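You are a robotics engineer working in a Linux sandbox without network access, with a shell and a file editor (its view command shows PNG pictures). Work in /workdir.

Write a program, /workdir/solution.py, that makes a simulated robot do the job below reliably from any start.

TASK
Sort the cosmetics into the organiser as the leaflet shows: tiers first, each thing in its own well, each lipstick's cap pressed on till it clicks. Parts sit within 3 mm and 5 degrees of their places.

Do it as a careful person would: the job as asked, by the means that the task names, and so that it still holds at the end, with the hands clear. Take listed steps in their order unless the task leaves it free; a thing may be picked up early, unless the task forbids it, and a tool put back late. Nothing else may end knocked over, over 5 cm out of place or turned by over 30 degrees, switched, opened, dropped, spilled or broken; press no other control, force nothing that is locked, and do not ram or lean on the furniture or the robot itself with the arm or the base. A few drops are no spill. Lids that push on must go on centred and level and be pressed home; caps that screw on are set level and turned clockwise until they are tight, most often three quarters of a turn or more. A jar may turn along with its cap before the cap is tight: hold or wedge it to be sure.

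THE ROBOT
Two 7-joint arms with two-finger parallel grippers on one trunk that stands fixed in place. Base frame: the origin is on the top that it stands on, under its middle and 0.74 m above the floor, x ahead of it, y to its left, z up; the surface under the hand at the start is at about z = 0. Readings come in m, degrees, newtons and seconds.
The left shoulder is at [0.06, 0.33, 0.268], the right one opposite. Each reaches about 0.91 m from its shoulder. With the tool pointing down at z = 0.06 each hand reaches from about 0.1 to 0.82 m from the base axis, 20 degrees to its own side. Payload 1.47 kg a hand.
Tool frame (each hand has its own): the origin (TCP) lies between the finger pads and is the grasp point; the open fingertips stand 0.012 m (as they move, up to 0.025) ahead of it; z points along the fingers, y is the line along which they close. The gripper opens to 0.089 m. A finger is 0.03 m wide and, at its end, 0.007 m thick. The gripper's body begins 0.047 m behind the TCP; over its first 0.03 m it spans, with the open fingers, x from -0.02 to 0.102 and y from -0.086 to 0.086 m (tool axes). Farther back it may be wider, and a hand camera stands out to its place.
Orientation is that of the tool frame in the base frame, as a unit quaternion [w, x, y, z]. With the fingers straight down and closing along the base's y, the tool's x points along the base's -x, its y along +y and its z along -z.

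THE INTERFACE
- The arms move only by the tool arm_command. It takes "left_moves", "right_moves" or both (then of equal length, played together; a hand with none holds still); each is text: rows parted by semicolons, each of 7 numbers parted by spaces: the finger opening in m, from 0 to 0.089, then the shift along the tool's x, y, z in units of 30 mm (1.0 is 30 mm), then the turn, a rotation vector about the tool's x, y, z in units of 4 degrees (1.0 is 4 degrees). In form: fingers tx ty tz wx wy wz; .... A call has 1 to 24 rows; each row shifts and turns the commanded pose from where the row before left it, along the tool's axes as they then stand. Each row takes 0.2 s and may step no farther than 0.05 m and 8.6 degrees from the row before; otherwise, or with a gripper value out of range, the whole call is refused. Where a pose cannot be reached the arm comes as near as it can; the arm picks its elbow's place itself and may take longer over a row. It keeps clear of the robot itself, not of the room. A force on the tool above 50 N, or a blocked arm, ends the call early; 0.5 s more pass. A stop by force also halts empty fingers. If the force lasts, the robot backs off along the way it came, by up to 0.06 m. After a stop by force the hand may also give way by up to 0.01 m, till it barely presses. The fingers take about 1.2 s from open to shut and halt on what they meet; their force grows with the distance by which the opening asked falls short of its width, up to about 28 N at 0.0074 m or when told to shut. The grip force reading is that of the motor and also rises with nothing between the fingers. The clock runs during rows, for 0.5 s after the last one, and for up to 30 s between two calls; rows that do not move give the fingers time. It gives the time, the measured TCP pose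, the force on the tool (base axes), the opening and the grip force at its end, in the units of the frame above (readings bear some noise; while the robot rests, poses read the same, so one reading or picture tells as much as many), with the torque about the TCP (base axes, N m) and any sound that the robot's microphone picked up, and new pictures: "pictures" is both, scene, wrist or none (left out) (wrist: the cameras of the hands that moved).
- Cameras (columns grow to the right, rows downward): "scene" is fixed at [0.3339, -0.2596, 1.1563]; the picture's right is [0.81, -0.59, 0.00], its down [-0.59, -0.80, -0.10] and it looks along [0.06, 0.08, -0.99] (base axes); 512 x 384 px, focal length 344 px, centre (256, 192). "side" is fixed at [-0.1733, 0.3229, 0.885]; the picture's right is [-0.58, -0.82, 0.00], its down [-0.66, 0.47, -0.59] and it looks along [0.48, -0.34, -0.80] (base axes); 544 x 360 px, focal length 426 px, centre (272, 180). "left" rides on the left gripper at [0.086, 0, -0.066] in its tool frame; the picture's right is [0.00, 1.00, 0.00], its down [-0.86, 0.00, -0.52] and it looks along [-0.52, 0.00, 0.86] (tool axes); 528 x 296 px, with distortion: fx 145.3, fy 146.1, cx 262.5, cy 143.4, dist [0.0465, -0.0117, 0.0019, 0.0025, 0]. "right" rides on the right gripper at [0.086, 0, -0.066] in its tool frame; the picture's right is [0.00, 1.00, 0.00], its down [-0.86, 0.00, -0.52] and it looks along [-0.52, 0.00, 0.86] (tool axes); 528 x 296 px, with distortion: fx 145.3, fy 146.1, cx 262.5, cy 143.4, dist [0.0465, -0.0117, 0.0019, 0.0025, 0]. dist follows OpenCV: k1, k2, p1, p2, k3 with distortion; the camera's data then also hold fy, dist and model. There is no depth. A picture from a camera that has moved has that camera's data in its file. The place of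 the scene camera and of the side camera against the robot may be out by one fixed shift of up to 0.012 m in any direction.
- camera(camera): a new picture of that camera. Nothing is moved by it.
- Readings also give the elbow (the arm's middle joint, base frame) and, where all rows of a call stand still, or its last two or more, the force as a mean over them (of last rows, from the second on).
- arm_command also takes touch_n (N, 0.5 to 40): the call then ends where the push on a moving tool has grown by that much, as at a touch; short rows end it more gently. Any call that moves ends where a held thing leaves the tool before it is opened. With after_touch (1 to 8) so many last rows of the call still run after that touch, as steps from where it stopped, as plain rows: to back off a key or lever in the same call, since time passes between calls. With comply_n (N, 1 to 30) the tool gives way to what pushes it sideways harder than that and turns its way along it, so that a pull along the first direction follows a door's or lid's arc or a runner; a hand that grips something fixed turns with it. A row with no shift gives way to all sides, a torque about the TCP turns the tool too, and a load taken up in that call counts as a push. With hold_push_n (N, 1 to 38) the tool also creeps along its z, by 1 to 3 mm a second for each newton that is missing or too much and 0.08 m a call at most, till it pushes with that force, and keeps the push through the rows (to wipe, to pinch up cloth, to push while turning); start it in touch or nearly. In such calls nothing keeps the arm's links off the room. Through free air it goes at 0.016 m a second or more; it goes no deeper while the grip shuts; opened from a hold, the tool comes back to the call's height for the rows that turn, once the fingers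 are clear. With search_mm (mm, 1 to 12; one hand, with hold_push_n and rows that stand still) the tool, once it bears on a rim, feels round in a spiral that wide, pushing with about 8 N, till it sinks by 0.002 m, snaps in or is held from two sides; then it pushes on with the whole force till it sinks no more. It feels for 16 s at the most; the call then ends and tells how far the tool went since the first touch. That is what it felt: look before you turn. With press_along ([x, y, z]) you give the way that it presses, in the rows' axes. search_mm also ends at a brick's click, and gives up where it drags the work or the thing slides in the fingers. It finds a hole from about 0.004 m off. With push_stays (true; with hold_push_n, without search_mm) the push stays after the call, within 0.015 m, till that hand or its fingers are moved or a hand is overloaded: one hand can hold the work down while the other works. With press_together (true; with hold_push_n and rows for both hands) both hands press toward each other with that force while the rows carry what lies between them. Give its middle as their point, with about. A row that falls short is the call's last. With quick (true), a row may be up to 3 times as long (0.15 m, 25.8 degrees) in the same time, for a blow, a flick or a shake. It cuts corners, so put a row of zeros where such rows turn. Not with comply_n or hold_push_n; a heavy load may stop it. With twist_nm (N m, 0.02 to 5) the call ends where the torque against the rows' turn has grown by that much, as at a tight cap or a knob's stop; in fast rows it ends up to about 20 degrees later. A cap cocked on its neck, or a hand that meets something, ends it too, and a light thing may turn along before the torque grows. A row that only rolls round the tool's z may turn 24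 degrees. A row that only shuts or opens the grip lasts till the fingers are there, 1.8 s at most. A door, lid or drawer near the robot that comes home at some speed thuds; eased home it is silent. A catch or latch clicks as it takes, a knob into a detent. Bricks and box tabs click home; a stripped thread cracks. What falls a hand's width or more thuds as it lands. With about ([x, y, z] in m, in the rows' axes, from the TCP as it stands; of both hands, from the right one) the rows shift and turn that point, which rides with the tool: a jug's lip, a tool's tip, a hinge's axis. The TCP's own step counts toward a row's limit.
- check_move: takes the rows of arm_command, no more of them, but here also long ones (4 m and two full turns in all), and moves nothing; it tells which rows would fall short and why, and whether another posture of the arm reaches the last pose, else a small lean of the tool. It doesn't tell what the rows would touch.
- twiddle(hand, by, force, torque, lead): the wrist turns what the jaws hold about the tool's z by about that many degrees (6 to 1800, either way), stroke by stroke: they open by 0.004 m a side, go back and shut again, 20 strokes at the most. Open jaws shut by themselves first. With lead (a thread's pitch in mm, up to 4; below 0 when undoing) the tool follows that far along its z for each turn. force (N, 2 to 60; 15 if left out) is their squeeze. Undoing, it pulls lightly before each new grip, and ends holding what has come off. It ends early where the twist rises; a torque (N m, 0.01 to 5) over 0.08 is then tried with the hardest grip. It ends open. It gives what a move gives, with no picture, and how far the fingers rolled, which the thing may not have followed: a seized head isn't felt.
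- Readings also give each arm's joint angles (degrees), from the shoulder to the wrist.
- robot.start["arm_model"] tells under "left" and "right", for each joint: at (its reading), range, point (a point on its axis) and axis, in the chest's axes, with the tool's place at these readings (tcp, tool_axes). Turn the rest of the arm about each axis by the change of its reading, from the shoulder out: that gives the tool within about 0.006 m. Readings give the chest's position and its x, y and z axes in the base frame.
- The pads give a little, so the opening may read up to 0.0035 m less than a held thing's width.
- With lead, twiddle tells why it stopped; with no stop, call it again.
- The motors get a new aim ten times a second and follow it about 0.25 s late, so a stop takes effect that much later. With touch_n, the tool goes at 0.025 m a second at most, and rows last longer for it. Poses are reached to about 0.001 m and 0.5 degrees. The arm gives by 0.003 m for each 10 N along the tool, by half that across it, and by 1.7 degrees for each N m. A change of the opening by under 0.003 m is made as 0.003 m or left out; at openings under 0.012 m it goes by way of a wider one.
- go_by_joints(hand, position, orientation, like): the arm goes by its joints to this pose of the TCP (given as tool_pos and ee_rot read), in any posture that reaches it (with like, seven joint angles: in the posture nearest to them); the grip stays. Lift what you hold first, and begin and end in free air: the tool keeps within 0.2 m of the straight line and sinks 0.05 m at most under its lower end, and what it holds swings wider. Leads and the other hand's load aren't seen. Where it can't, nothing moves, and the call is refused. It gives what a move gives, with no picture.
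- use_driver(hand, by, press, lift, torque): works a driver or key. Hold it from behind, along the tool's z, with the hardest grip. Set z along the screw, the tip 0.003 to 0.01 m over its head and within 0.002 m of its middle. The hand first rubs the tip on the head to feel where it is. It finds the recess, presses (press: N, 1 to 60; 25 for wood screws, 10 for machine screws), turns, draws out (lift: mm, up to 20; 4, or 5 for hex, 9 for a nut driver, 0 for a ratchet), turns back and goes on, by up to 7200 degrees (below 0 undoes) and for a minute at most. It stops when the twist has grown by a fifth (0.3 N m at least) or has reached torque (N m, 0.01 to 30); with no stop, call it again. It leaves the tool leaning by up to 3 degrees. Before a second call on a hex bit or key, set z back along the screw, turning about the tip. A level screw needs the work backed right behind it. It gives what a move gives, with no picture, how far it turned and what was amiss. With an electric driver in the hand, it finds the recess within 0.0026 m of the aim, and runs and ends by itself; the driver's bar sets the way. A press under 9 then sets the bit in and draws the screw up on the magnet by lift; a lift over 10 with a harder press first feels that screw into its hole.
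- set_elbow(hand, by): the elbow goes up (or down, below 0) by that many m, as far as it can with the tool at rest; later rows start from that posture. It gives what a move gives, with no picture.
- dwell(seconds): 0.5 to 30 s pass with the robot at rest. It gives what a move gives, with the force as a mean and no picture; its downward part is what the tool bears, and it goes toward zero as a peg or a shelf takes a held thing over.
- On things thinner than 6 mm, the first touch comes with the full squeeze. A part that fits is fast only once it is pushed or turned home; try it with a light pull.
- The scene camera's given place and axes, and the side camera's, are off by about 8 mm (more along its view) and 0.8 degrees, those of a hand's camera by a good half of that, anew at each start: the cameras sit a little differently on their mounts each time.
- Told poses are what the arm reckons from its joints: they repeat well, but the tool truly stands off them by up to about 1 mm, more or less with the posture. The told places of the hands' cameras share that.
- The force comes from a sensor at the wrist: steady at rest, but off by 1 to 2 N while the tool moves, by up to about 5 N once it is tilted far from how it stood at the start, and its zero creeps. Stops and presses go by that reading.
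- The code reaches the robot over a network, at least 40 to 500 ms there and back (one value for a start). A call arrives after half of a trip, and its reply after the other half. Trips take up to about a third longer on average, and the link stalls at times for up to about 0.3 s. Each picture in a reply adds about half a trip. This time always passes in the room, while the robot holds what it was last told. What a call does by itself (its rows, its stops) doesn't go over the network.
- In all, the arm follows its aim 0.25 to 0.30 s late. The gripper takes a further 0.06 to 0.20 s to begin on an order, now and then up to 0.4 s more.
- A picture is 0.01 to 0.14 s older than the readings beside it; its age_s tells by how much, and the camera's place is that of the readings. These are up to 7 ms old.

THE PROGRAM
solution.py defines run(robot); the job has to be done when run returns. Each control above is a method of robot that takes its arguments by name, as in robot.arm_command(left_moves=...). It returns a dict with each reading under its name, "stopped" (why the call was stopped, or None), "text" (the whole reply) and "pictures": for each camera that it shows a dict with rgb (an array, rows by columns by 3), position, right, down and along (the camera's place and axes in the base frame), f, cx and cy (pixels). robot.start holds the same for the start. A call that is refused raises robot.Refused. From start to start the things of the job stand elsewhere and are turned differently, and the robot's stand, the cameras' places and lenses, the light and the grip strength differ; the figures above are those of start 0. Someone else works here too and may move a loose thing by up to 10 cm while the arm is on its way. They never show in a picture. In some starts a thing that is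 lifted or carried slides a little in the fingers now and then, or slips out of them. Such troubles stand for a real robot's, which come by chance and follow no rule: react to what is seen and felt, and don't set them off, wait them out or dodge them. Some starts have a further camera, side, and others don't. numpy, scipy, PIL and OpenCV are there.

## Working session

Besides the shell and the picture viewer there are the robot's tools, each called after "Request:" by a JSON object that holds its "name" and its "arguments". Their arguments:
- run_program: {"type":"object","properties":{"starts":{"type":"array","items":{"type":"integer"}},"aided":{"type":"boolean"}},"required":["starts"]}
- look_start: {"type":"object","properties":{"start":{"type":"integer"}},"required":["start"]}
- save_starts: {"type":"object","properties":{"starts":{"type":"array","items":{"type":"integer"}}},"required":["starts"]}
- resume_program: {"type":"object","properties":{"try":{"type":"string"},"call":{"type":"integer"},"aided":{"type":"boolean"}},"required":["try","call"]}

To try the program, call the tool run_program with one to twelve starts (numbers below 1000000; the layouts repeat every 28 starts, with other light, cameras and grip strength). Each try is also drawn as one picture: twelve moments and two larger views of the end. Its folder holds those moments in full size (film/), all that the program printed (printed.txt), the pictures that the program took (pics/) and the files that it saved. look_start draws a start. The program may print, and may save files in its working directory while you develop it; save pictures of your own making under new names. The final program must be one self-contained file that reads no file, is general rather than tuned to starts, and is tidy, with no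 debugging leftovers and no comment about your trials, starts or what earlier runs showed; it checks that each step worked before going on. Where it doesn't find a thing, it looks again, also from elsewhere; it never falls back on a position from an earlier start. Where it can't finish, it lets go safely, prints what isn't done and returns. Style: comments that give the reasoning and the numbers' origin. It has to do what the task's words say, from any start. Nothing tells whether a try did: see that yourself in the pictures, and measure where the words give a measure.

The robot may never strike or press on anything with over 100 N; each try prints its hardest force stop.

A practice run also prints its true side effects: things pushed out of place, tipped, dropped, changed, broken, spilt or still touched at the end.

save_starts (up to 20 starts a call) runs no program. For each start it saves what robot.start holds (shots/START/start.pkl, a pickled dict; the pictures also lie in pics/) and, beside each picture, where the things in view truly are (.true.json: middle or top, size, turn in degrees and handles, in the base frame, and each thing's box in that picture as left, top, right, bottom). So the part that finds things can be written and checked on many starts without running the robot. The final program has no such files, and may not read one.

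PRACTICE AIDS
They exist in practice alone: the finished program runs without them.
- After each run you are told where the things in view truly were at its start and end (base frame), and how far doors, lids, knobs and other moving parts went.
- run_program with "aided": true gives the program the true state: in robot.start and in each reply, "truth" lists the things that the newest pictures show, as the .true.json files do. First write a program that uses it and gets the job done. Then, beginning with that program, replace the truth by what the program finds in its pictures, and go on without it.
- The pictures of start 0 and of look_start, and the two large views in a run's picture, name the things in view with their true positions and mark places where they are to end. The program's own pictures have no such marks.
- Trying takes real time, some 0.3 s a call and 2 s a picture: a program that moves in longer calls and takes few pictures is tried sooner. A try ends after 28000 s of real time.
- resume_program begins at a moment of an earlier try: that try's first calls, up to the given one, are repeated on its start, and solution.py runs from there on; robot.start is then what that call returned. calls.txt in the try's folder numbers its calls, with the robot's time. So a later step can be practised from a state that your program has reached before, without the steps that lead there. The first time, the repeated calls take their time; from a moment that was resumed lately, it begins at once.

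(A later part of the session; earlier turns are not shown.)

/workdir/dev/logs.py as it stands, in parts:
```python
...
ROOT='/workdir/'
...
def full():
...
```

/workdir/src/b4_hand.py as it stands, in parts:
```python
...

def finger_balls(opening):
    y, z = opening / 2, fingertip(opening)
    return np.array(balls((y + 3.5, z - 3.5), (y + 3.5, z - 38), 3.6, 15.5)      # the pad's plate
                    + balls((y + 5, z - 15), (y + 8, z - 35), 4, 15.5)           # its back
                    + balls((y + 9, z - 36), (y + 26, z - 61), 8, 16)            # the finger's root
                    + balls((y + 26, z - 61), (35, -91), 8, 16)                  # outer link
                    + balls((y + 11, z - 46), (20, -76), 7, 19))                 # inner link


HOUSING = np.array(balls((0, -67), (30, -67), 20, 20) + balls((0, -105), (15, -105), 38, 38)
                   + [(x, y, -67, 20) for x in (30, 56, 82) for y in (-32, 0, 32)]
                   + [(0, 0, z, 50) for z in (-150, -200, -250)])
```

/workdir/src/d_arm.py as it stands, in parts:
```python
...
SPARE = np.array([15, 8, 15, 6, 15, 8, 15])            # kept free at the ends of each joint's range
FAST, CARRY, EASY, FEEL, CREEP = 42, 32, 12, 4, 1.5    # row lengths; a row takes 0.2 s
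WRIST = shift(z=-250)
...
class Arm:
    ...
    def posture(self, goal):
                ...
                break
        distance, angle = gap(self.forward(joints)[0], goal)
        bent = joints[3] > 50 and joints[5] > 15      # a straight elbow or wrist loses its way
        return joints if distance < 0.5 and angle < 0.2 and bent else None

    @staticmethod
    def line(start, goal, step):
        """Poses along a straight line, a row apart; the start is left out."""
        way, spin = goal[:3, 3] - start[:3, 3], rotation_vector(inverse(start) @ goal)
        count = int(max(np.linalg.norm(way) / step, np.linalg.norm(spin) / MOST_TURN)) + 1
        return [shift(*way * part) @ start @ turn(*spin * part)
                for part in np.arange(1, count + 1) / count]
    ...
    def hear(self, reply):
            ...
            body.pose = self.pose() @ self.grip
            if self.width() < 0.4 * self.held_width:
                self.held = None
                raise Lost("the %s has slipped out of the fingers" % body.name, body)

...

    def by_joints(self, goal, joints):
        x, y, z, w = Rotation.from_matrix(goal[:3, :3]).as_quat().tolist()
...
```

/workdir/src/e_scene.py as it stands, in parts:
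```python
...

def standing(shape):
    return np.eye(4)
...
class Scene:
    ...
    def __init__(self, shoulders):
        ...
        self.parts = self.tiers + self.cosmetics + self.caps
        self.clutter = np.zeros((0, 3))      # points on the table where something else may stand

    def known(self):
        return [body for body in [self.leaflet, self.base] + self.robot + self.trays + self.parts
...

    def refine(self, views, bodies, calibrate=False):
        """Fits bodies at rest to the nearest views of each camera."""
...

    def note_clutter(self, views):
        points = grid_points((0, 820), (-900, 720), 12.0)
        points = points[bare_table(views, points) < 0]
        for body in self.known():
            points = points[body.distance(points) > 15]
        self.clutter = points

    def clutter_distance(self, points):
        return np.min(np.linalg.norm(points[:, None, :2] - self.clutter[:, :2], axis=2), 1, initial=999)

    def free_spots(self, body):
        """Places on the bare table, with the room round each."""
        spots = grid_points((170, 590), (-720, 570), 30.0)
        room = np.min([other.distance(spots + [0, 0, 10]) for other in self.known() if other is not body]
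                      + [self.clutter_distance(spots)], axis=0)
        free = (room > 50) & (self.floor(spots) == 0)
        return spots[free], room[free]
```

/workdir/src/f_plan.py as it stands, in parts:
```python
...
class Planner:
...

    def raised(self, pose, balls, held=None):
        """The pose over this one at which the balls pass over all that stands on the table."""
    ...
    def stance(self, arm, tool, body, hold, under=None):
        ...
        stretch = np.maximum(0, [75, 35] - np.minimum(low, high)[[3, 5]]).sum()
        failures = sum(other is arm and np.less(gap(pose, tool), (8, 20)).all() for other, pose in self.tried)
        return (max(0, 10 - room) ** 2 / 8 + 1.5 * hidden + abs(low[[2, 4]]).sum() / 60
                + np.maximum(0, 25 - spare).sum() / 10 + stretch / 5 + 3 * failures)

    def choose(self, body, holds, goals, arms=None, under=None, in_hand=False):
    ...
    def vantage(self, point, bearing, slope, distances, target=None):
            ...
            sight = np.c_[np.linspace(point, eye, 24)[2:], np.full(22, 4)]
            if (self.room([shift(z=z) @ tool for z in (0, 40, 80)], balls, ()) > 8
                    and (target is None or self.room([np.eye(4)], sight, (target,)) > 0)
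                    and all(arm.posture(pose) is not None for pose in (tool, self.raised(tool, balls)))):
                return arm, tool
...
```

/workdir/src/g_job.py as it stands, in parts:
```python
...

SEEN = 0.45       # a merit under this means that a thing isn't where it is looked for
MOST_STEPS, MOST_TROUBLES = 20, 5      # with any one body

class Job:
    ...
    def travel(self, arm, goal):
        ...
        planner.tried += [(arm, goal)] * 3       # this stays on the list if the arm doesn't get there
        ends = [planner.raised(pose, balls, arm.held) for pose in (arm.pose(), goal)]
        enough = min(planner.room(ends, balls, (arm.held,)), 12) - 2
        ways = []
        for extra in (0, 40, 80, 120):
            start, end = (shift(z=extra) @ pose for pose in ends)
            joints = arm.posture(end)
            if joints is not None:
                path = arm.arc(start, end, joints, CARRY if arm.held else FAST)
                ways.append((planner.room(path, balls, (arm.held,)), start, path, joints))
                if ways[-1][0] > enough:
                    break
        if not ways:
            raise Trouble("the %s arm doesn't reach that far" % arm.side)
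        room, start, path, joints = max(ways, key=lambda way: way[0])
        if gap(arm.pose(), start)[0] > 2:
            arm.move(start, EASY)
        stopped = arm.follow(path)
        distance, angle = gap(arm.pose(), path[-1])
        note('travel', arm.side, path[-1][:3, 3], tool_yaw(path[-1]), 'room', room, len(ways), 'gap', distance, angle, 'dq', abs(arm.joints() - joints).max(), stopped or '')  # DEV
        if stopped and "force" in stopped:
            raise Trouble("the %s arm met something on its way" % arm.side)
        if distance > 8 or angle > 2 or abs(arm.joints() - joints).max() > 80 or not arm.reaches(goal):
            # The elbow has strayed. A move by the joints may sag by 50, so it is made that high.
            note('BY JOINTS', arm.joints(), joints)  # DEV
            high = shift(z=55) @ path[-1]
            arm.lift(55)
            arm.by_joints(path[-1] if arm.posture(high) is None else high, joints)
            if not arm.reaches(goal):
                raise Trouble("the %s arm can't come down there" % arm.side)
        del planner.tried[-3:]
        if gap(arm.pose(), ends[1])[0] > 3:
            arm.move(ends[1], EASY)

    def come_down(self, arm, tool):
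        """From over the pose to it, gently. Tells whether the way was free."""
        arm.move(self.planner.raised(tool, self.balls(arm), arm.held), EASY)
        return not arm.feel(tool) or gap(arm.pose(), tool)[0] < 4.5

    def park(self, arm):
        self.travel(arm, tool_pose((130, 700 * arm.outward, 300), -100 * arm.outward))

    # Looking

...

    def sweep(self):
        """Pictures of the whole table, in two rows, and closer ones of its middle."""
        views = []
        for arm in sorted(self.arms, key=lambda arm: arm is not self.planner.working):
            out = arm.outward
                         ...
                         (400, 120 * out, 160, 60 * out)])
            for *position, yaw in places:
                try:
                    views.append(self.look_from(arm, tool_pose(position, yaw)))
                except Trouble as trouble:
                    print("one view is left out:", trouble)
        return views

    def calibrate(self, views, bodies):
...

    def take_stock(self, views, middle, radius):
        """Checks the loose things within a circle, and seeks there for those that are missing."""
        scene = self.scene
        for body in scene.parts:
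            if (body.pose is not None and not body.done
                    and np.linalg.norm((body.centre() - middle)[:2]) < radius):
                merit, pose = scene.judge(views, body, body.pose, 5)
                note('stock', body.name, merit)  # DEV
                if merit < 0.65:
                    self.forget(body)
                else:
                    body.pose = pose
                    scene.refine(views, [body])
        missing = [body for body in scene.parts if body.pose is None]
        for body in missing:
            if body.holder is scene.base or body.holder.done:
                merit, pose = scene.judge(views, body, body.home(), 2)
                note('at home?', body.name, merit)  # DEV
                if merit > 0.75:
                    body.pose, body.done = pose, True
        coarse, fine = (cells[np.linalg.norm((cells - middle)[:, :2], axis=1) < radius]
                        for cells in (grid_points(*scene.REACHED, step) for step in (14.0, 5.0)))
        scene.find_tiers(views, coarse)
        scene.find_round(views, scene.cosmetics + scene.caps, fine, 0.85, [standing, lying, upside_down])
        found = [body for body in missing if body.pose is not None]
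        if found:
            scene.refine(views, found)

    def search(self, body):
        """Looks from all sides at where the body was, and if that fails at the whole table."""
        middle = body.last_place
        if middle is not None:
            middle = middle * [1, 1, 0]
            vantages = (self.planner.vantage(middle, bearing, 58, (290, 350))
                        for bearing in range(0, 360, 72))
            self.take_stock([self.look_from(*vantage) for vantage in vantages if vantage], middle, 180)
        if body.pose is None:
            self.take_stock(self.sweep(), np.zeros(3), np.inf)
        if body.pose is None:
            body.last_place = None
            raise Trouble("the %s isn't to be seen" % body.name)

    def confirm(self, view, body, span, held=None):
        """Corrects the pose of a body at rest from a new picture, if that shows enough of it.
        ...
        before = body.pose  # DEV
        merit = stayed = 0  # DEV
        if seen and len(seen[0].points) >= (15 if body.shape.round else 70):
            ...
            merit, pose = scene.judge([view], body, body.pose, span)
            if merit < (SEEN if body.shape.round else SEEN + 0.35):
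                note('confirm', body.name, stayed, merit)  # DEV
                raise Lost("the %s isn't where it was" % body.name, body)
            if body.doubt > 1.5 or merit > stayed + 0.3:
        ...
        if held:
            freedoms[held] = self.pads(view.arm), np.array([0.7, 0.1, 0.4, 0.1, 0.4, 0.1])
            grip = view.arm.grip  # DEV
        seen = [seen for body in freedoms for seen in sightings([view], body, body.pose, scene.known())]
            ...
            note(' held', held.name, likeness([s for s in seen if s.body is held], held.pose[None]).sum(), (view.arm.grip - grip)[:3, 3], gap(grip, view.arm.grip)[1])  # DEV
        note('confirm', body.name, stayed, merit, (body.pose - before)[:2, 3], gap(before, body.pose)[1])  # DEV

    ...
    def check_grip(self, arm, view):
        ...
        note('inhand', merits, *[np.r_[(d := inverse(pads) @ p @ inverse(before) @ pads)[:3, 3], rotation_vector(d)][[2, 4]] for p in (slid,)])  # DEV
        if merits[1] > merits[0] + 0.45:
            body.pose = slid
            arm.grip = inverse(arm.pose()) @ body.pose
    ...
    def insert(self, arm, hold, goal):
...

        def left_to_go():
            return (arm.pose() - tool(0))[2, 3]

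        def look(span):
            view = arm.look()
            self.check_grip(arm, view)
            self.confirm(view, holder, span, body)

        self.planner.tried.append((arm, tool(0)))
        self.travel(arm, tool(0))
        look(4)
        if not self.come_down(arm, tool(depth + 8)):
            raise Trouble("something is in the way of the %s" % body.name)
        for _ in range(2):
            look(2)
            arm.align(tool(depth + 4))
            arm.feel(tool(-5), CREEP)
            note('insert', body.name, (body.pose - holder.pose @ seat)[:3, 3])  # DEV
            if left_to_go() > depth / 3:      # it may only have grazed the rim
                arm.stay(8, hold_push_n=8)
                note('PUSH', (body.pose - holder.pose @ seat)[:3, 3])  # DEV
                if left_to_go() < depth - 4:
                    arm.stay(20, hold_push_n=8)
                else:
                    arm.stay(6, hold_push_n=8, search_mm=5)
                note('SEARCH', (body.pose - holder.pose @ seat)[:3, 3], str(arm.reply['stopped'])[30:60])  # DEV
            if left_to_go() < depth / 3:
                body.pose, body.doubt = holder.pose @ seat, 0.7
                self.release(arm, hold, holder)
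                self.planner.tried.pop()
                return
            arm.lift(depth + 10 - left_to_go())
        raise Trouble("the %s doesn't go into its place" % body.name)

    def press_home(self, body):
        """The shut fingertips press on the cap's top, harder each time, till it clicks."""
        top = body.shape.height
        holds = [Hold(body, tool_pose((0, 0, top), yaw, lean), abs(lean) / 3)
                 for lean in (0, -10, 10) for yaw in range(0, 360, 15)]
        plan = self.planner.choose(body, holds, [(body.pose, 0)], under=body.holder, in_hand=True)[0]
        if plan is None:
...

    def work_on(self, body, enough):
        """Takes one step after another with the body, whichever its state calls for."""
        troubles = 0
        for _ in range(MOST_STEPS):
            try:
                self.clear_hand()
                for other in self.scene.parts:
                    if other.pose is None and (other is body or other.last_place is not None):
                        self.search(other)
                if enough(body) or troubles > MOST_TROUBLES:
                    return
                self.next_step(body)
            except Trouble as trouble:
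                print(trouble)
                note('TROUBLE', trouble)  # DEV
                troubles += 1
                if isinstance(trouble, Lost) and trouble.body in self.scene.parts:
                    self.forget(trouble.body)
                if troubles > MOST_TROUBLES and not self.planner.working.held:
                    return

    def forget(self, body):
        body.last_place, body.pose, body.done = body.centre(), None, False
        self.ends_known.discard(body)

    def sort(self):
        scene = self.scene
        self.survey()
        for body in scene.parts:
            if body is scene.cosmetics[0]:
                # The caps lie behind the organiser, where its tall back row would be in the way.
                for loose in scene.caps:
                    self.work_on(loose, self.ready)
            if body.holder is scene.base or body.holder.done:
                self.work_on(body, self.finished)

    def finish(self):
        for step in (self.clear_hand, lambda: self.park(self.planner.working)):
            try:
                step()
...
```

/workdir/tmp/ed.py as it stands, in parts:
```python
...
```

View /workdir/tmp/b.png

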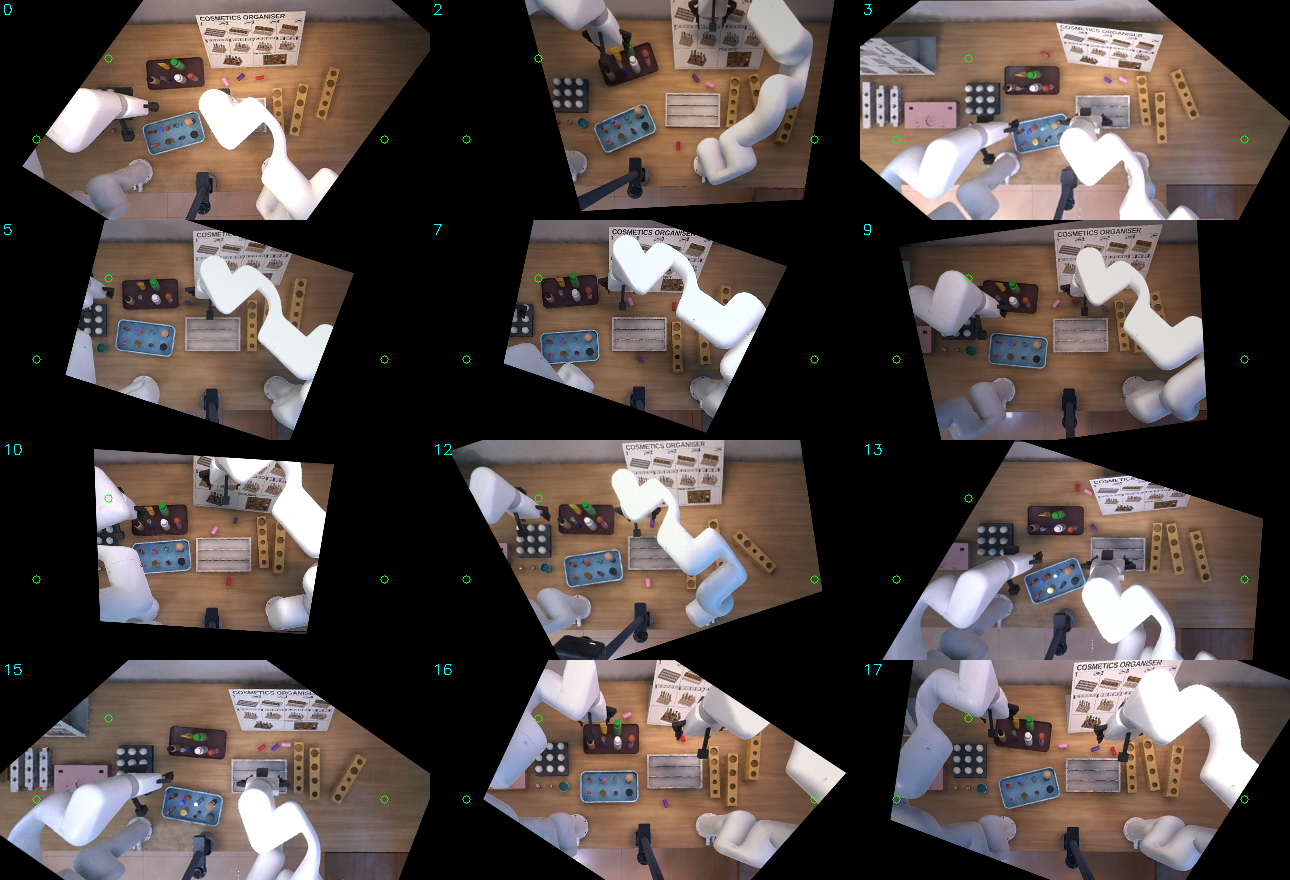

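```bash
cd /workdir/tmp; cp -r ../src ../src_017; cat > e1.py <<'E'
from ed import *
between('b4_hand.py','def finger_balls','HOUSING =','''def finger_balls(opening):
    y, z = opening / 2, fingertip(opening)
    pivot, root = np.array([35, -91]), np.array([y + 26, z - 61])
    out, ahead = unit(root - pivot)
    knee = pivot + 45 * np.array([out, ahead]) + 18 * np.array([ahead, -out])
    return np.array(balls((y + 3.5, z - 3.5), (y + 3.5, z - 38), 3.6, 15.5)      # the pad's plate
                    + balls((y + 5, z - 15), (y + 8, z - 35), 4, 15.5)           # its back
                    + balls((y + 9, z - 36), root, 8, 15)                        # the finger's root
                    + balls(root, knee, 8, 10) + balls(knee, pivot, 8, 10)       # outer link
                    + balls((y + 11, z - 46), (20, -76), 7, 19))                 # inner link


''')
edit('d_arm.py',
'FAST, CARRY, EASY, FEEL, CREEP = 42, 32, 12, 4, 1.5    # row lengths; a row takes 0.2 s',
'SWIFT, EASY, FEEL, CREEP = 30, 12, 4, 1.5              # row lengths; a row takes 0.2 s',
'''        distance, angle = gap(self.forward(joints)[0], goal)
        bent = joints[3] > 50 and joints[5] > 15      # a straight elbow or wrist loses its way
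        return joints if distance < 0.5 and angle < 0.2 and bent else None
''','''        distance, angle = gap(self.forward(joints)[0], goal)
        bent = joints[3] > 50 and joints[5] > 15      # a straight elbow or wrist loses its way
        reached = distance < 0.5 and angle < 0.2
        return joints if reached and bent and self.from_mast(joints) > 125 else None

    def from_mast(self, joints):
        """How near the forearm comes to the robot's mast, which stands on the base axis."""
        elbow, wrist = self.forward(joints)[1][[3, 5], :2]
        return np.linalg.norm(np.linspace(elbow, wrist, 12), axis=1).min()
''',
'''            if self.width() < 0.4 * self.held_width:
                self.held = None
''','''            if "left the tool" in str(reply["stopped"]) or self.width() < 0.4 * self.held_width:
                self.held = None
                self.fingers(self.held_width + 6)      # it may have landed between them
''',
'''    def by_joints(self''','''    def raise_elbow(self):
        try:
            self.hear(self.robot.set_elbow(hand=self.side, by=0.3))
        except self.robot.Refused as refusal:
            print("the %s elbow stays where it is: %s" % (self.side, refusal))

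    def by_joints(self''')

edit('e_scene.py',
'''        self.clutter = np.zeros((0, 3))      # points on the table where something else may stand
''','''        self.clutter = np.zeros((0, 3))      # points on the table where something else may stand
        self.tall_room = np.full(MAP.shape[:2], 999.0)     # how far it is to where that may be tall
''',
'''def standing(shape):''','''MAP_CELL = 12.0
MAP = grid_points((0, 960), (-1080, 1080), MAP_CELL).reshape(180, 80, 3)


def standing(shape):''',
'''    def refine(self, views''','''    def presence(self, views, body, pose):
        """Whether a known thing is there. Its edges tell more than its colours, which shade alters."""
        return likeness(sightings(views, body, pose, self.known()), pose[None])[:, 0] @ [0.4, 1]

    def stands(self, views, body, pose):
        """Bare ground rates under 0.4; a tier that was moved along its length may rate 0.7."""
        loose_tier = body in self.tiers and not body.done
        return self.presence(views, body, pose) > (0.8 if loose_tier else 0.44)

    def refine(self, views''')
between('e_scene.py','    def note_clutter','    def clutter_distance','''    def note_clutter(self, views):
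        """Where no wood shows, something else stands. It may be tall, as a wall or a sign is, if
        that holds for a wide patch and for the air over it."""
        covered = bare_table(views, MAP) < 0
        for body in self.known():
            covered &= body.distance(MAP) > 15
        self.clutter = MAP[covered]
        tall = covered & (MAP[..., 0] > 300)
        for z in (40, 80, 120):
            tall &= bare_table(views, MAP + [0, 0, z]) < 0
        tall = cv2.morphologyEx(tall.astype(np.uint8), cv2.MORPH_OPEN, np.ones((5, 5)))
        self.tall_room = MAP_CELL * np.minimum(cv2.distanceTransform(1 - tall, cv2.DIST_L2, 5), 99)

    def tall_distance(self, points):
        column, row = np.round((points - MAP[0, 0])[:, :2] / MAP_CELL).astype(int).T
        return self.tall_room[np.clip(row, 0, len(MAP) - 1), np.clip(column, 0, MAP.shape[1] - 1)]

''')
edit('e_scene.py','spots = grid_points((170, 590), (-720, 570), 30.0)','spots = grid_points((200, 590), (-720, 570), 30.0)',
'free = (room > 50) & (self.floor(spots) == 0)','free = (room > 50) & (self.floor(spots) == 0) & (self.tall_distance(spots) > 130)')

edit('f_plan.py',
'''    def raised(self''','''    def far_room(self, poses, balls):
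        """The same for tall things of unknown shape, which are taken to be as high as the leaflet."""
        points = transform_all(np.array(poses), balls[:, :3]).reshape(-1, 3)
        radii = np.tile(balls[:, 3], len(poses))
        return np.maximum(self.scene.tall_distance(points) - radii, points[:, 2] - radii - 270).min()

    def failures(self, arm, tool):
        return sum(other is arm and np.less(gap(pose, tool), (8, 20)).all() for other, pose in self.tried)

    def raised(self''',
'''        failures = sum(other is arm and np.less(gap(pose, tool), (8, 20)).all() for other, pose in self.tried)
        return (max(0, 10 - room) ** 2 / 8 + 1.5 * hidden + abs(low[[2, 4]]).sum() / 60
                + np.maximum(0, 25 - spare).sum() / 10 + stretch / 5 + 3 * failures)
''','''        # The robot refuses to bring an arm close to its mast or to its other shoulder.
        crowding = max(0, 160 - arm.from_mast(low)) + max(
            0, 280 - np.linalg.norm(tool[:2, 3] - arm.shoulder[:2] * [1, -1])) / 3
        return (max(0, 10 - room) ** 2 / 8 + 1.5 * hidden + abs(low[[2, 4]]).sum() / 60
                + np.maximum(0, 25 - spare).sum() / 10 + (stretch + crowding) / 5
                + 6 * (self.far_room([tool], HOUSING) < 0) + 3 * self.failures(arm, tool))
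''',
'''            if (self.room([shift(z=z) @ tool for z in (0, 40, 80)], balls, ()) > 8
''','''            if (self.room([shift(z=z) @ tool for z in (0, 40, 80)], balls, ()) > 8
                    and self.far_room([tool], balls) > 10 and not self.failures(arm, tool)
''')

G='g_job.py'
edit(G,'''SEEN = 0.45       # a merit under this means that a thing isn't where it is looked for
''','')
between(G,'        ways = []\n','    def come_down','''        ways = []
        for extra in (0, 40, 80, 120, 160):
            start, end = (shift(z=extra) @ pose for pose in ends)
            joints = arm.posture(end)
            if joints is not None:
                path = arm.arc(start, end, joints, SWIFT)
                ways.append((room(path), start, path, joints))
                if ways[-1][0] > enough:
                    break
        if not ways:
            raise Trouble("the %s arm doesn't reach that far" % arm.side)
        _, start, path, joints = max(ways, key=lambda way: way[0])
        if gap(arm.pose(), start)[0] > 2:
            arm.move(start, EASY)
        stopped = arm.follow(path)
        note('travel', arm.side, path[-1][:3, 3], tool_yaw(path[-1]), 'room', _, len(ways), 'gap', gap(arm.pose(), path[-1]), 'dq', abs(arm.joints() - joints).max(), stopped or '')  # DEV
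        if stopped and "force" in stopped:
            raise Trouble("the %s arm met something on its way" % arm.side)
        self.take_posture(arm, path[-1], joints, goal)
        del planner.tried[-3:]
        if gap(arm.pose(), ends[1])[0] > 3:
            arm.move(ends[1], EASY)

    @staticmethod
    def take_posture(arm, pose, joints, goal):
        """The arm picks its elbow's place itself, and may have let it stray on the way."""
        def arrived():
            return np.less(gap(arm.pose(), pose), (8, 2)).all()

        def right():
            return arrived() and abs(arm.joints() - joints).max() < 80 and arm.reaches(goal)

        if right():
            return
        note('ELBOW', arm.joints(), joints)  # DEV
        arm.raise_elbow()
        if gap(arm.pose(), pose)[0] < 100:
            arm.move(pose, EASY)
        if right():
            return
        note('BY JOINTS', arm.joints(), joints)  # DEV
        high = shift(z=55) @ pose        # a move by the joints may sag by 50
        arm.lift(55)
        arm.by_joints(pose if arm.posture(high) is None else high, joints)
        if not arm.reaches(goal):
            raise Trouble("the %s arm can't come down there" % arm.side)

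''')
edit(G,'''        ends = [planner.raised(pose, balls, arm.held) for pose in (arm.pose(), goal)]
        enough = min(planner.room(ends, balls, (arm.held,)), 12) - 2
''','''
        def room(poses):
            return min(planner.room(poses, balls, (arm.held,)), planner.far_room(poses, balls))

        ends = [planner.raised(pose, balls, arm.held) for pose in (arm.pose(), goal)]
        enough = min(room(ends), 12) - 2
''',
'''        self.travel(arm, tool_pose((130, 700 * arm.outward, 300), -100 * arm.outward))
''','''        """Stretched out to the side, so that the elbow too is away from the other arm's work."""
        self.travel(arm, tool_pose((205, 870 * arm.outward, 350), -100 * arm.outward))
''',
'''    def sweep(self):''','''    def tour(self, stops):
        """Pictures from these arms and tool poses, as far as they can be had."""
        views = []
        for stop in stops:
            try:
                views.append(self.look_from(*stop))
            except Trouble as trouble:
                print("one view is left out:", trouble)
        return views

    def look_round(self, point, bearings):
        vantages = (self.planner.vantage(point, bearing, 58, (290, 350)) for bearing in bearings)
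        return self.tour(filter(None, vantages))

    def sweep(self):''',
'''        views = []
        for arm in sorted(''','''        stops = []
        for arm in sorted(''',
'''            for *position, yaw in places:
                try:
                    views.append(self.look_from(arm, tool_pose(position, yaw)))
                except Trouble as trouble:
                    print("one view is left out:", trouble)
        return views
''','''            stops += [(arm, tool_pose(position, yaw)) for *position, yaw in places]
        return self.tour(stop for stop in stops if not self.planner.failures(*stop))
''')
between(G,'    def take_stock','    def confirm','''    def take_stock(self, views, middle, radius):
        """Checks the loose things within a circle, and seeks there for those that are missing."""
        scene = self.scene

        def near(points):
            return np.linalg.norm((points - middle)[..., :2], axis=-1) < radius

        empty = not any(tier.done for tier in scene.tiers)
        for body in [scene.base] * empty + scene.trays:
            if body.pose is not None and near(body.centre()) and not scene.recheck(views, body):
                place, body.pose = body.pose, None
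                scene.find_fixed(views)
                note('FIXED MOVED', body.name, place[:3, 3], body.pose is not None and body.pose[:3, 3])  # DEV
                if body.pose is None:
                    body.pose = place
        for body in scene.parts:
            if body.pose is not None and not body.done and near(body.centre()):
                if not scene.recheck(views, body):
                    self.forget(body)
        missing = [body for body in scene.parts if body.pose is None]
        for body in missing:
            if body.holder is scene.base or body.holder.done:
                pose = scene.judge(views, body, body.home(), 2)[1]
                note('at home?', body.name, scene.presence(views, body, pose), gap(pose, body.home())[0])  # DEV
                if (scene.presence(views, body, pose) > (0.52 if body.shape.round else 0.7)
                        and gap(pose, body.home())[0] < 3):
                    body.pose, body.done = pose, True
        coarse, fine = (cells[near(cells)]
                        for cells in (grid_points(*scene.REACHED, step) for step in (14.0, 5.0)))
        scene.find_tiers(views, coarse)
        scene.find_round(views, scene.cosmetics + scene.caps, fine, 0.85, [standing, lying, upside_down])
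        found = [body for body in missing if body.pose is not None]
        if found:
            scene.refine(views, found)

    def search(self, body):
        """Looks from all sides at where the body was, and if that fails at the whole table."""
        middle, body.last_place = body.last_place, None
        if middle is not None:
            middle = middle * [1, 1, 0]
            self.take_stock(self.look_round(middle, range(0, 360, 72)), middle, 180)
        if body.pose is None:
            self.take_stock(self.sweep(), np.zeros(3), np.inf)
        if body.pose is None:
            print("the %s isn't to be seen" % body.name)

''')
edit('e_scene.py','''    def refine(self, views''','''    def recheck(self, views, body):
        """Tells whether the body is still about where it was, and if so fits it anew."""
        pose = self.judge(views, body, body.pose, 5)[1]
        note('stock', body.name, self.presence(views, body, pose))  # DEV
        if not self.stands(views, body, pose):
            return False
        body.pose = pose
        self.refine(views, [body])
        return True

    def refine(self, views''')
edit(G,'''            if merit < (SEEN if body.shape.round else SEEN + 0.35):
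                note('confirm', body.name, stayed, merit)  # DEV
''','''            there = scene.presence([view], body, pose)  # DEV
            if not scene.stands([view], body, pose):
                note('confirm', body.name, stayed, merit, there)  # DEV
''','merit = stayed = 0  # DEV','merit = stayed = there = 0  # DEV',
"note('confirm', body.name, stayed, merit, (body.pose","note('confirm', body.name, stayed, merit, there, (body.pose",
'''            freedoms[held] = self.pads(view.arm), np.array([0.7, 0.1, 0.4, 0.1, 0.4, 0.1])
''','''            slack = 0.4 if held.shape.round else 2.0       # a tier's weight works on the pads
            freedoms[held] = self.pads(view.arm), np.array([0.7, 0.1, slack, 0.1, slack, 0.1])
''',
'''        if merits[1] > merits[0] + 0.45:
''','''        # Little shows of a round thing between the fingers, so it takes more to believe that.
        if merits[1] > merits[0] + (0.45 if body.shape.round else 0.04):
''')
between(G,'        def left_to_go','    def press_home','''        def left_to_go():
            foot = body.shape.ring(body.shape.rows[1, 0], 0, 12)[0]
            return transform(inverse(holder.pose @ seat) @ body.pose, foot)[:, 2].max()

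        def look(span):
            view = arm.look()
            self.check_grip(arm, view)
            self.confirm(view, holder, span, body)

        def stuck():
            """Whether it is short of its seat, and hasn't just slid down in the fingers."""
            if left_to_go() > depth / 3 and not body.shape.round:
                look(2)
            return left_to_go() > depth / 3

        self.planner.tried.append((arm, tool(0)))
        self.travel(arm, tool(0))
        look(4)
        if not self.come_down(arm, tool(depth + 8)):
            look(2)
            if left_to_go() > depth + 16:
                raise Trouble("something is in the way of the %s" % body.name)
            arm.lift(8)
        for _ in range(3):
            look(2)
            arm.align(tool(depth + 4))
            arm.feel(tool(-5), CREEP)
            note('insert', body.name, (body.pose - holder.pose @ seat)[:3, 3], left_to_go())  # DEV
            if stuck():                       # it may only have grazed the rim
                arm.stay(8, hold_push_n=8)
                note('PUSH', (body.pose - holder.pose @ seat)[:3, 3], left_to_go())  # DEV
                if left_to_go() < depth - 4:
                    arm.stay(20, hold_push_n=8)
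                else:
                    arm.stay(6, hold_push_n=8, search_mm=5)
                note('SEARCH', (body.pose - holder.pose @ seat)[:3, 3], left_to_go(), str(arm.reply['stopped'])[30:60])  # DEV
            # What is 6 deep in a well finds the rest of the way by itself.
            if holder in self.scene.tiers and left_to_go() < depth - 6 or not stuck():
                body.pose, body.doubt = holder.pose @ seat, 0.7
                self.release(arm, hold, holder)
                self.planner.tried.pop()
                return
            arm.lift(depth + 12 - left_to_go())
        raise Trouble("the %s doesn't go into its place" % body.name)

''')
between(G,'    def work_on','    def finish(self','''    def work_on(self, body, enough):
        """Takes one step after another with the body, whichever its state calls for."""
        troubles = 0
        if body.pose is None and body.last_place is None:
            self.search(body)
        for _ in range(MOST_STEPS):
            try:
                self.clear_hand()
                for other in self.scene.parts:
                    if other.pose is None and other.last_place is not None:
                        self.search(other)
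                placeless = enough == self.finished and not (
                    body.holder is self.scene.base or body.holder.done)
                if body.pose is None or placeless or enough(body) or troubles > MOST_TROUBLES:
                    return
                self.next_step(body)
            except Trouble as trouble:
                print(trouble)
                note('TROUBLE', trouble)  # DEV
                troubles += 1
                if isinstance(trouble, Lost):
                    self.note_loss(trouble.body)

    def note_loss(self, body):
        if body in self.scene.parts:
            self.forget(body)
        else:
            self.base_in_doubt = True

    def forget(self, body):
        body.last_place, body.pose, body.done = body.centre(), None, False
        self.ends_known.discard(body)

    def work_through(self, bodies, enough):
        """What hasn't worked gets a second turn before the next stage begins."""
        for body in 2 * bodies:
            if body.pose is None or not enough(body):
                self.work_on(body, enough)

    def review(self):
        """A last look at the whole organiser. Tells whether all that was put in is still there."""
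        scene = self.scene
        views = self.look_round(scene.base.centre(), (120, 180, 240))
        gone = [body for body in scene.parts if body.done and views and scene.presence(
            views, body, scene.judge(views, body, body.pose, 2)[1]) < 0.3]
        note('REVIEW', len(views), [scene.presence(views, body, scene.judge(views, body, body.pose, 2)[1]) for body in scene.parts if body.done])  # DEV
        for body in gone:
            self.forget(body)
        return not gone

    def sort(self):
        scene = self.scene
        self.survey()
        for _ in range(2):
            self.work_through(scene.tiers, self.finished)
            # The caps lie behind the organiser, where its tall back row would be in the way.
            self.work_through(scene.caps, self.ready)
            for tier in reversed(scene.tiers):
                self.work_through([body for body in scene.cosmetics if body.holder is tier], self.finished)
            self.work_through(scene.caps, self.finished)
            if self.review():
                break

''')
edit(G,'''                for other in self.scene.parts:
                    if other.pose is None and other.last_place is not None:
                        self.search(other)
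''','''                self.seek_lost()
''',
'''                if isinstance(trouble, Lost):
                    self.note_loss(trouble.body)

    def note_loss(self, body):
        if body in self.scene.parts:
            self.forget(body)
        else:
            self.base_in_doubt = True

    def forget(self, body):
        body.last_place, body.pose, body.done = body.centre(), None, False
        self.ends_known.discard(body)
''','''                if isinstance(trouble, Lost):
                    self.forget(trouble.body)

    def forget(self, body):
        """The base keeps its pose till it is found anew, since all goals hang on it."""
        body.last_place = body.centre()
        if body is not self.scene.base:
            body.pose, body.done = None, False
        self.ends_known.discard(body)

    def seek_lost(self):
        for body in [self.scene.base] + self.scene.parts:
            if body.last_place is not None and (body.pose is None or body is self.scene.base):
                self.search(body)
''')
E
python3 e1.py; cd ..; python3 build.py; ls tmp/sv_*; cat dev/sv.py dev/p2.py
```

```text
2120 lines
tmp/sv_013_start11.pkl
tmp/sv_013_start14.pkl
tmp/sv_013_start2.pkl
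tmp/sv_013_start21.pkl
tmp/sv_013_start23.pkl
tmp/sv_013_start4.pkl
tmp/sv_013_start5.pkl
tmp/sv_013_start6.pkl
tmp/sv_013_start8.pkl
tmp/sv_016_start0.pkl
tmp/sv_016_start1.pkl
# offline survey on a logged run (views taken from the log): sv.py RUN...
from st import *
from t3 import truth_bodies
import time
for run in sys.argv[1:]:
    s=int(run.split('start')[1]);log=load_log(run);rb=Rb();rb.start=log[0][2];job=S.Job(rb);sc=job.scene
    V=[]
    for k,(n,kw,r) in enumerate(log):
        if k and isinstance(r,dict) and ({'left','right'}&set(r['pictures'])) and len(V)<(20 if run<'015' else 20):
            a=[a for a in job.arms if a.side in r['pictures']][0];a.reply=r;V.append(S.View(a))
    job.sweep=lambda:list(V);job.park=lambda a:None
    M={};S.note=lambda *a:M.update({a[1]:a[2]}) if a[0]=='found' else None
    t=time.time();job.survey();T=truth_bodies(s)
    pickle.dump(dict(pose={b.name:b.pose for b in sc.known()},arms={a.side:(a.mount,a.tint) for a in job.arms}),open('../tmp/sv_%s.pkl'%run,'wb'))
    E={b.name:(b.pose[:2,3]-min(T[b.name if b.name in T else 'lipstick'],key=lambda P:np.linalg.norm(P[:2,3]-b.pose[:2,3]))[:2,3]) for b in sc.tiers+sc.cosmetics if b.pose is not None and (b.name in T or 'lips' in b.name and len(T.get('lipstick',[]))==3)}
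    print(run,len(V),'t%.0f'%(time.time()-t),'missing',[b.name for b in sc.parts if b.pose is None],'rms %.2f'%np.sqrt(np.mean(np.square(list(E.values())))),[(n,e.round(1).tolist()) for n,e in E.items() if abs(e).max()>1.1],'low',[(n,round(float(m),2)) for n,m in sorted(M.items(),key=lambda x:x[1])[:3]],flush=True)
from logs import *
S=full()
class Rb: pass
def setup(run):
    rb=Rb();rb.start=pickle.load(open(ROOT+'runs/%s/log.pkl'%run,'rb'))[0][2]
    job=S.Job(rb);sc=job.scene;P=pickle.load(open('../tmp/sc_%s.pkl'%run,'rb'))['pose']
    for b in [sc.leaflet,sc.base]+sc.trays+sc.parts: b.pose=P.get(b.name)
    sc.face_labels();return job,sc,job.planner
def draw(sc,W=430):
    im=np.full((W*9//16,W,3),255,np.uint8);k=W/1500
    px=lambda p:np.c_[(650-p[:,1])*k,(800-p[:,0])*k].astype(np.int32)
    for b in sc.known():
        h=S.transform(b.pose,b.shape.hull);h=h[h[:,2]>-5]
        c=(0,0,255) if b in sc.caps else (0,120,0) if b in sc.tiers else (200,0,0) if b is sc.base else (0,0,0)
        cv2.polylines(im,[cv2.convexHull(px(h))],True,c,1)
    return im
if __name__=='__main__':
    ims=[]
    for run in SURVEYS:
        job,sc,pl=setup(run);im=draw(sc);cv2.putText(im,run[9:],(3,15),0,.5,(0,0,0));ims.append(im)
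    montage(ims,'../tmp/a.png',3)
```

```bash
cd /workdir/tmp; cat > e2.py <<'E'
from ed import *
edit('g_job.py','''        if body.pose is None and body.last_place is None:
            self.search(body)
        for _ in range(MOST_STEPS):
            try:
                self.clear_hand()
''','''        for number in range(MOST_STEPS):
            try:
                self.clear_hand()
                if number == 0 and body.pose is None:
                    self.search(body)
''')
E
python3 e2.py; cd ../dev; cat > q21.py <<'E'
from q12 import *
from p2 import draw
ims=[]
for f in sorted(glob.glob('../tmp/sv_*.pkl')):
    run=f[10:-4];job,sc,V=load(run);sc.note_clutter(V)
    W=430;im=draw(sc,W);im=cv2.copyMakeBorder(im,40,0,90,50,cv2.BORDER_CONSTANT,value=(255,255,255));k=W/1500
    px=lambda p:np.c_[(650-p[:,1])*k+90,(800-p[:,0])*k+40].astype(np.int32)
    for p in px(sc.clutter): cv2.circle(im,tuple(map(int,p)),1,(180,180,180),-1)
    for p in px(S.MAP[sc.tall_room==0]): cv2.circle(im,tuple(map(int,p)),1,(0,0,200),-1)
    for p in px(sc.free_spots(None)[0]): cv2.circle(im,tuple(map(int,p)),1,(0,200,0),-1)
    cv2.putText(im,run[9:],(3,270),0,.5,(0,0,0));ims.append(cv2.resize(im,None,fx=.75,fy=.75,interpolation=cv2.INTER_AREA))
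    pickle.dump((sc.clutter,sc.tall_room),open('../tmp/cl_%s.pkl'%run,'wb'))
montage(ims,'../tmp/a.png',3)
E
OMP_NUM_THREADS=1 python3 q21.py
```

```text
(no output)
```

View /workdir/tmp/a.png

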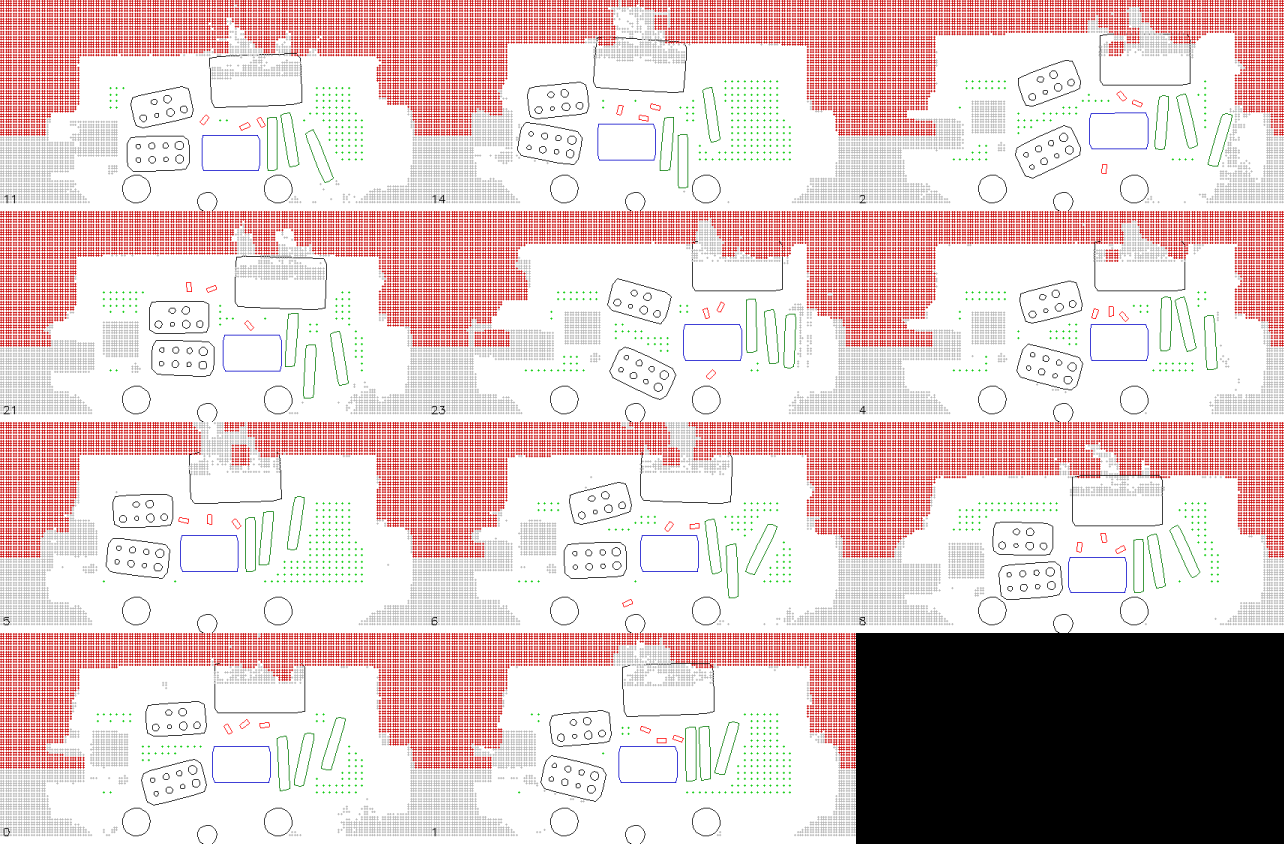

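```bash
cd /workdir/dev; cat > p3.py <<'E'
# offline planning of the whole job on saved surveys
from logs import *
import time
S=full()
class Rb: pass
def setup(run):
    rb=Rb();rb.start=pickle.load(open(ROOT+'runs/%s/log.pkl'%run,'rb'))[0][2]
    job=S.Job(rb);sc=job.scene;P=pickle.load(open('../tmp/sv_%s.pkl'%run,'rb'))['pose']
    for b in [sc.leaflet,sc.base]+sc.trays+sc.parts: b.pose=P.get(b.name)
    sc.clutter,sc.tall_room=pickle.load(open('../tmp/cl_%s.pkl'%run,'rb'))
    return job,sc,job.planner
if __name__=='__main__':
  for run in sys.argv[1:]:
    job,sc,pl=setup(run);out=[];t=time.time()
    def home(b):
        for k in range(3):
            plan,c=pl.homeward(b);tag=''
            if plan is None: plan,c=pl.relay(b);tag='R'
            if plan is None: out.append(b.name[:4]+':NONE');b.pose=b.home();b.done=True;return
            pl.working=plan[0];b.pose=plan[2]
            if tag or c>8: out.append('%s:%s%s%.0f'%(b.name[:4],tag,plan[0].side[0],c))
            if not tag: b.done=True;return
    for b in sc.tiers: home(b)
    for b in sc.caps:
        for k in range(3):
            if b.upright(): break
            plan,c=pl.righting(b)
            if plan is None: out.append('up:NONE');b.pose=S.shift(400,-500+60*k);break
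            pl.working=plan[0];b.pose=plan[2]
            if c>12 or k: out.append('up%d:%s%.0f'%(k,plan[0].side[0],c))
    for b in sc.cosmetics+sc.caps: home(b)
    print(run[9:],'t%.0f'%(time.time()-t),' '.join(out),flush=True)
E
R=$(ls ../tmp/sv_* | sed 's/.*sv_//;s/.pkl//'); export OMP_NUM_THREADS=1; (timeout 560 python3 p3.py $(echo "$R"|head -6) &  timeout 560 python3 p3.py $(echo "$R"|tail -5); wait)
```

```text
5 t42 up1:r3 up1:r3 up1:r4 glit:l8 wax:l10 purp:l9
11 t48 low :l13 up1:r4 up1:l6 glit:r24 wax:r12 pink:r21 purp:r12
6 t37 up1:r4 up1:r4 wax:l9 pink:l8
14 t44 midd:l9 up1:l3 up1:l5 glit:l9 wax:l11 purp:l9
2 t42 up1:r3 up1:r3 glit:l13 wax:r12 pink:l11
8 t78 low :Rr15 up1:l6 up1:l6 glit:Rl23 glit:l14 wax:NONE pink:r20 purp:l15
21 t63 low :Rr14 midd:r11 up1:l5 up1:r3 glit:l12 wax:r12 pink:r9 purp:l11
0 t46 up1:r3 up1:r4 glit:r9 wax:r9 pink:l10
1 t40 up1:r5 glit:l9 wax:l10 pink:l8 purp:l9
23 t57 up0:r12 up1:r3 up1:r3 up1:r3 wax:r11 pink:r8 purp:r13
4 t53 up1:r3 up1:r3 up1:r3 glit:l13 wax:r11 pink:r8
```

```bash
cd /workdir; ls tmp | grep -i leaf; ls tmp/*.png | head -40; cd dev; cat > q22.py <<'E'
from st import *
best=[]
for run in ('017_start1','017_start5','017_start0'):
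    R=Run(run)
    for k in R.looks()[20:]:
        r=R.log[k][2];side=list(r['pictures'])[0];p=r['pictures'][side]
        L=R.states[max(R.states)]['pose']['leaflet'];c=S.transform(L,np.array([0,0,100.]));e=np.array(p['position'])*1000
        d=np.linalg.norm(c-e);best.append((d/max(np.dot(p['along'],(c-e)/d),.01)**.5/max(L[:3,2]@(e-c)/d,.01),run,k))
best.sort();ims=[]
for _,run,k in best[:2]:
    R=Run(run);v,job=R.view(k);L=job.scene.leaflet.pose
    xs,ys=np.meshgrid(np.arange(-210,210,.66),np.arange(150,-150,-.66));u=v.project(S.transform(L,np.stack([xs,ys,0*xs+100],-1)))[0].astype(np.float32)
    ims.append(cv2.remap(v.rgb[:,:,::-1],u,None,cv2.INTER_CUBIC))
montage(ims,'../tmp/a.png',2)
E
OMP_NUM_THREADS=1 python3 q22.py
```

```text
tmp/a.png
tmp/b.png
```

View /workdir/tmp/a.png

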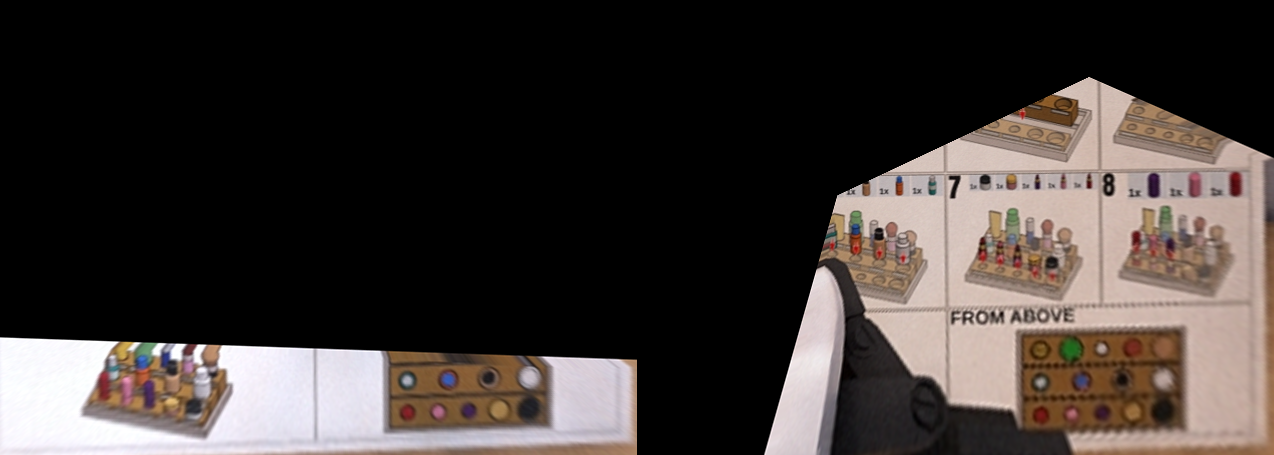

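```bash
cd /workdir/dev; cat > p4.py <<'E'
from p3 import *
for f in sorted(glob.glob('../tmp/sv_*.pkl')):
    P=pickle.load(open(f,'rb'))['pose'];print(f[19:-4],P['base'][:2,3].round(),'%.0f'%S.heading(P['base'][:3,0]),end='; ')
print()
job,sc,pl=setup('013_start8');by={b.name:b for b in sc.parts}
print(job.arms[0].limits.T)
for name in sys.argv[1:]:
  for b in sc.tiers+sc.cosmetics: b.pose=b.home()
  b=by[name]
  for c in sc.cosmetics[sc.cosmetics.index(b)+1:]: c.pose=None
  print(name,b.home()[:3,3])
  for lean in (0,-10,-18,-27,10,18,27):
    row=[]
    for yaw in range(0,360,15):
        h=S.Hold(b,S.shift(z=15.5*np.sin(np.radians(abs(lean))))@S.tool_pose((0,0,20),yaw,lean));T=b.home()@h.tool
        room=pl.finger_room(T,b,h,b.holder)
        ok=''.join(a.side[0] if a.posture(T) is not None and a.posture(pl.raised(T,S.loaded_balls(b,S.inverse(h.tool),h.width),b)) is not None else a.side[0].upper() if a.posture(T) is not None else '' for a in job.arms)
        if room>0: row.append('%d:%.0f%s'%(S.wrap(S.tool_yaw(T)),room,ok))
    print(' lean',lean,' '.join(row))
E
OMP_NUM_THREADS=1 python3 p4.py wax glitter
```

```text
11 [ 228. -110.] -90; 14 [278.  40.] -90; 2 [ 329. -259.] -90; 21 [ 278. -210.] -90; 23 [ 327. -360.] -90; 4 [ 328. -260.] -90; 5 [328. -10.] -90; 6 [ 328. -160.] -90; 8 [ 228. -159.] -90; 0 [ 328. -160.] -90; 1 [328. -60.] -90; 
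[[-175. -116. -175.   -3. -175.  -95. -175.]
 [ 175.  118.  175.  181.  175.  178.  175.]]
wax [ 177.55 -256.99   19.  ]
 lean 0 -30:1
 lean -10 149:1
 lean -18 
 lean -27 
 lean 10 -30:1
 lean 18 
 lean 27 
glitter [ 177.55 -208.24   19.  ]
 lean 0 -30:3l -15:7l 0:12l
 lean -10 -90:2 -15:2l 0:9l 14:1l 134:1 164:2 179:5 -165:2
 lean -18 -90:2 119:3 134:3 149:6 164:9 179:11
 lean -27 104:2r 119:6r 134:7 149:9 164:12 179:7
 lean 10 -45:1 -30:4 -15:8 0:7
 lean 18 -60:3 -45:3 -30:6 -15:9 0:6
 lean 27 -75:2r -60:6r -45:7 -30:9 -15:12 0:4
```

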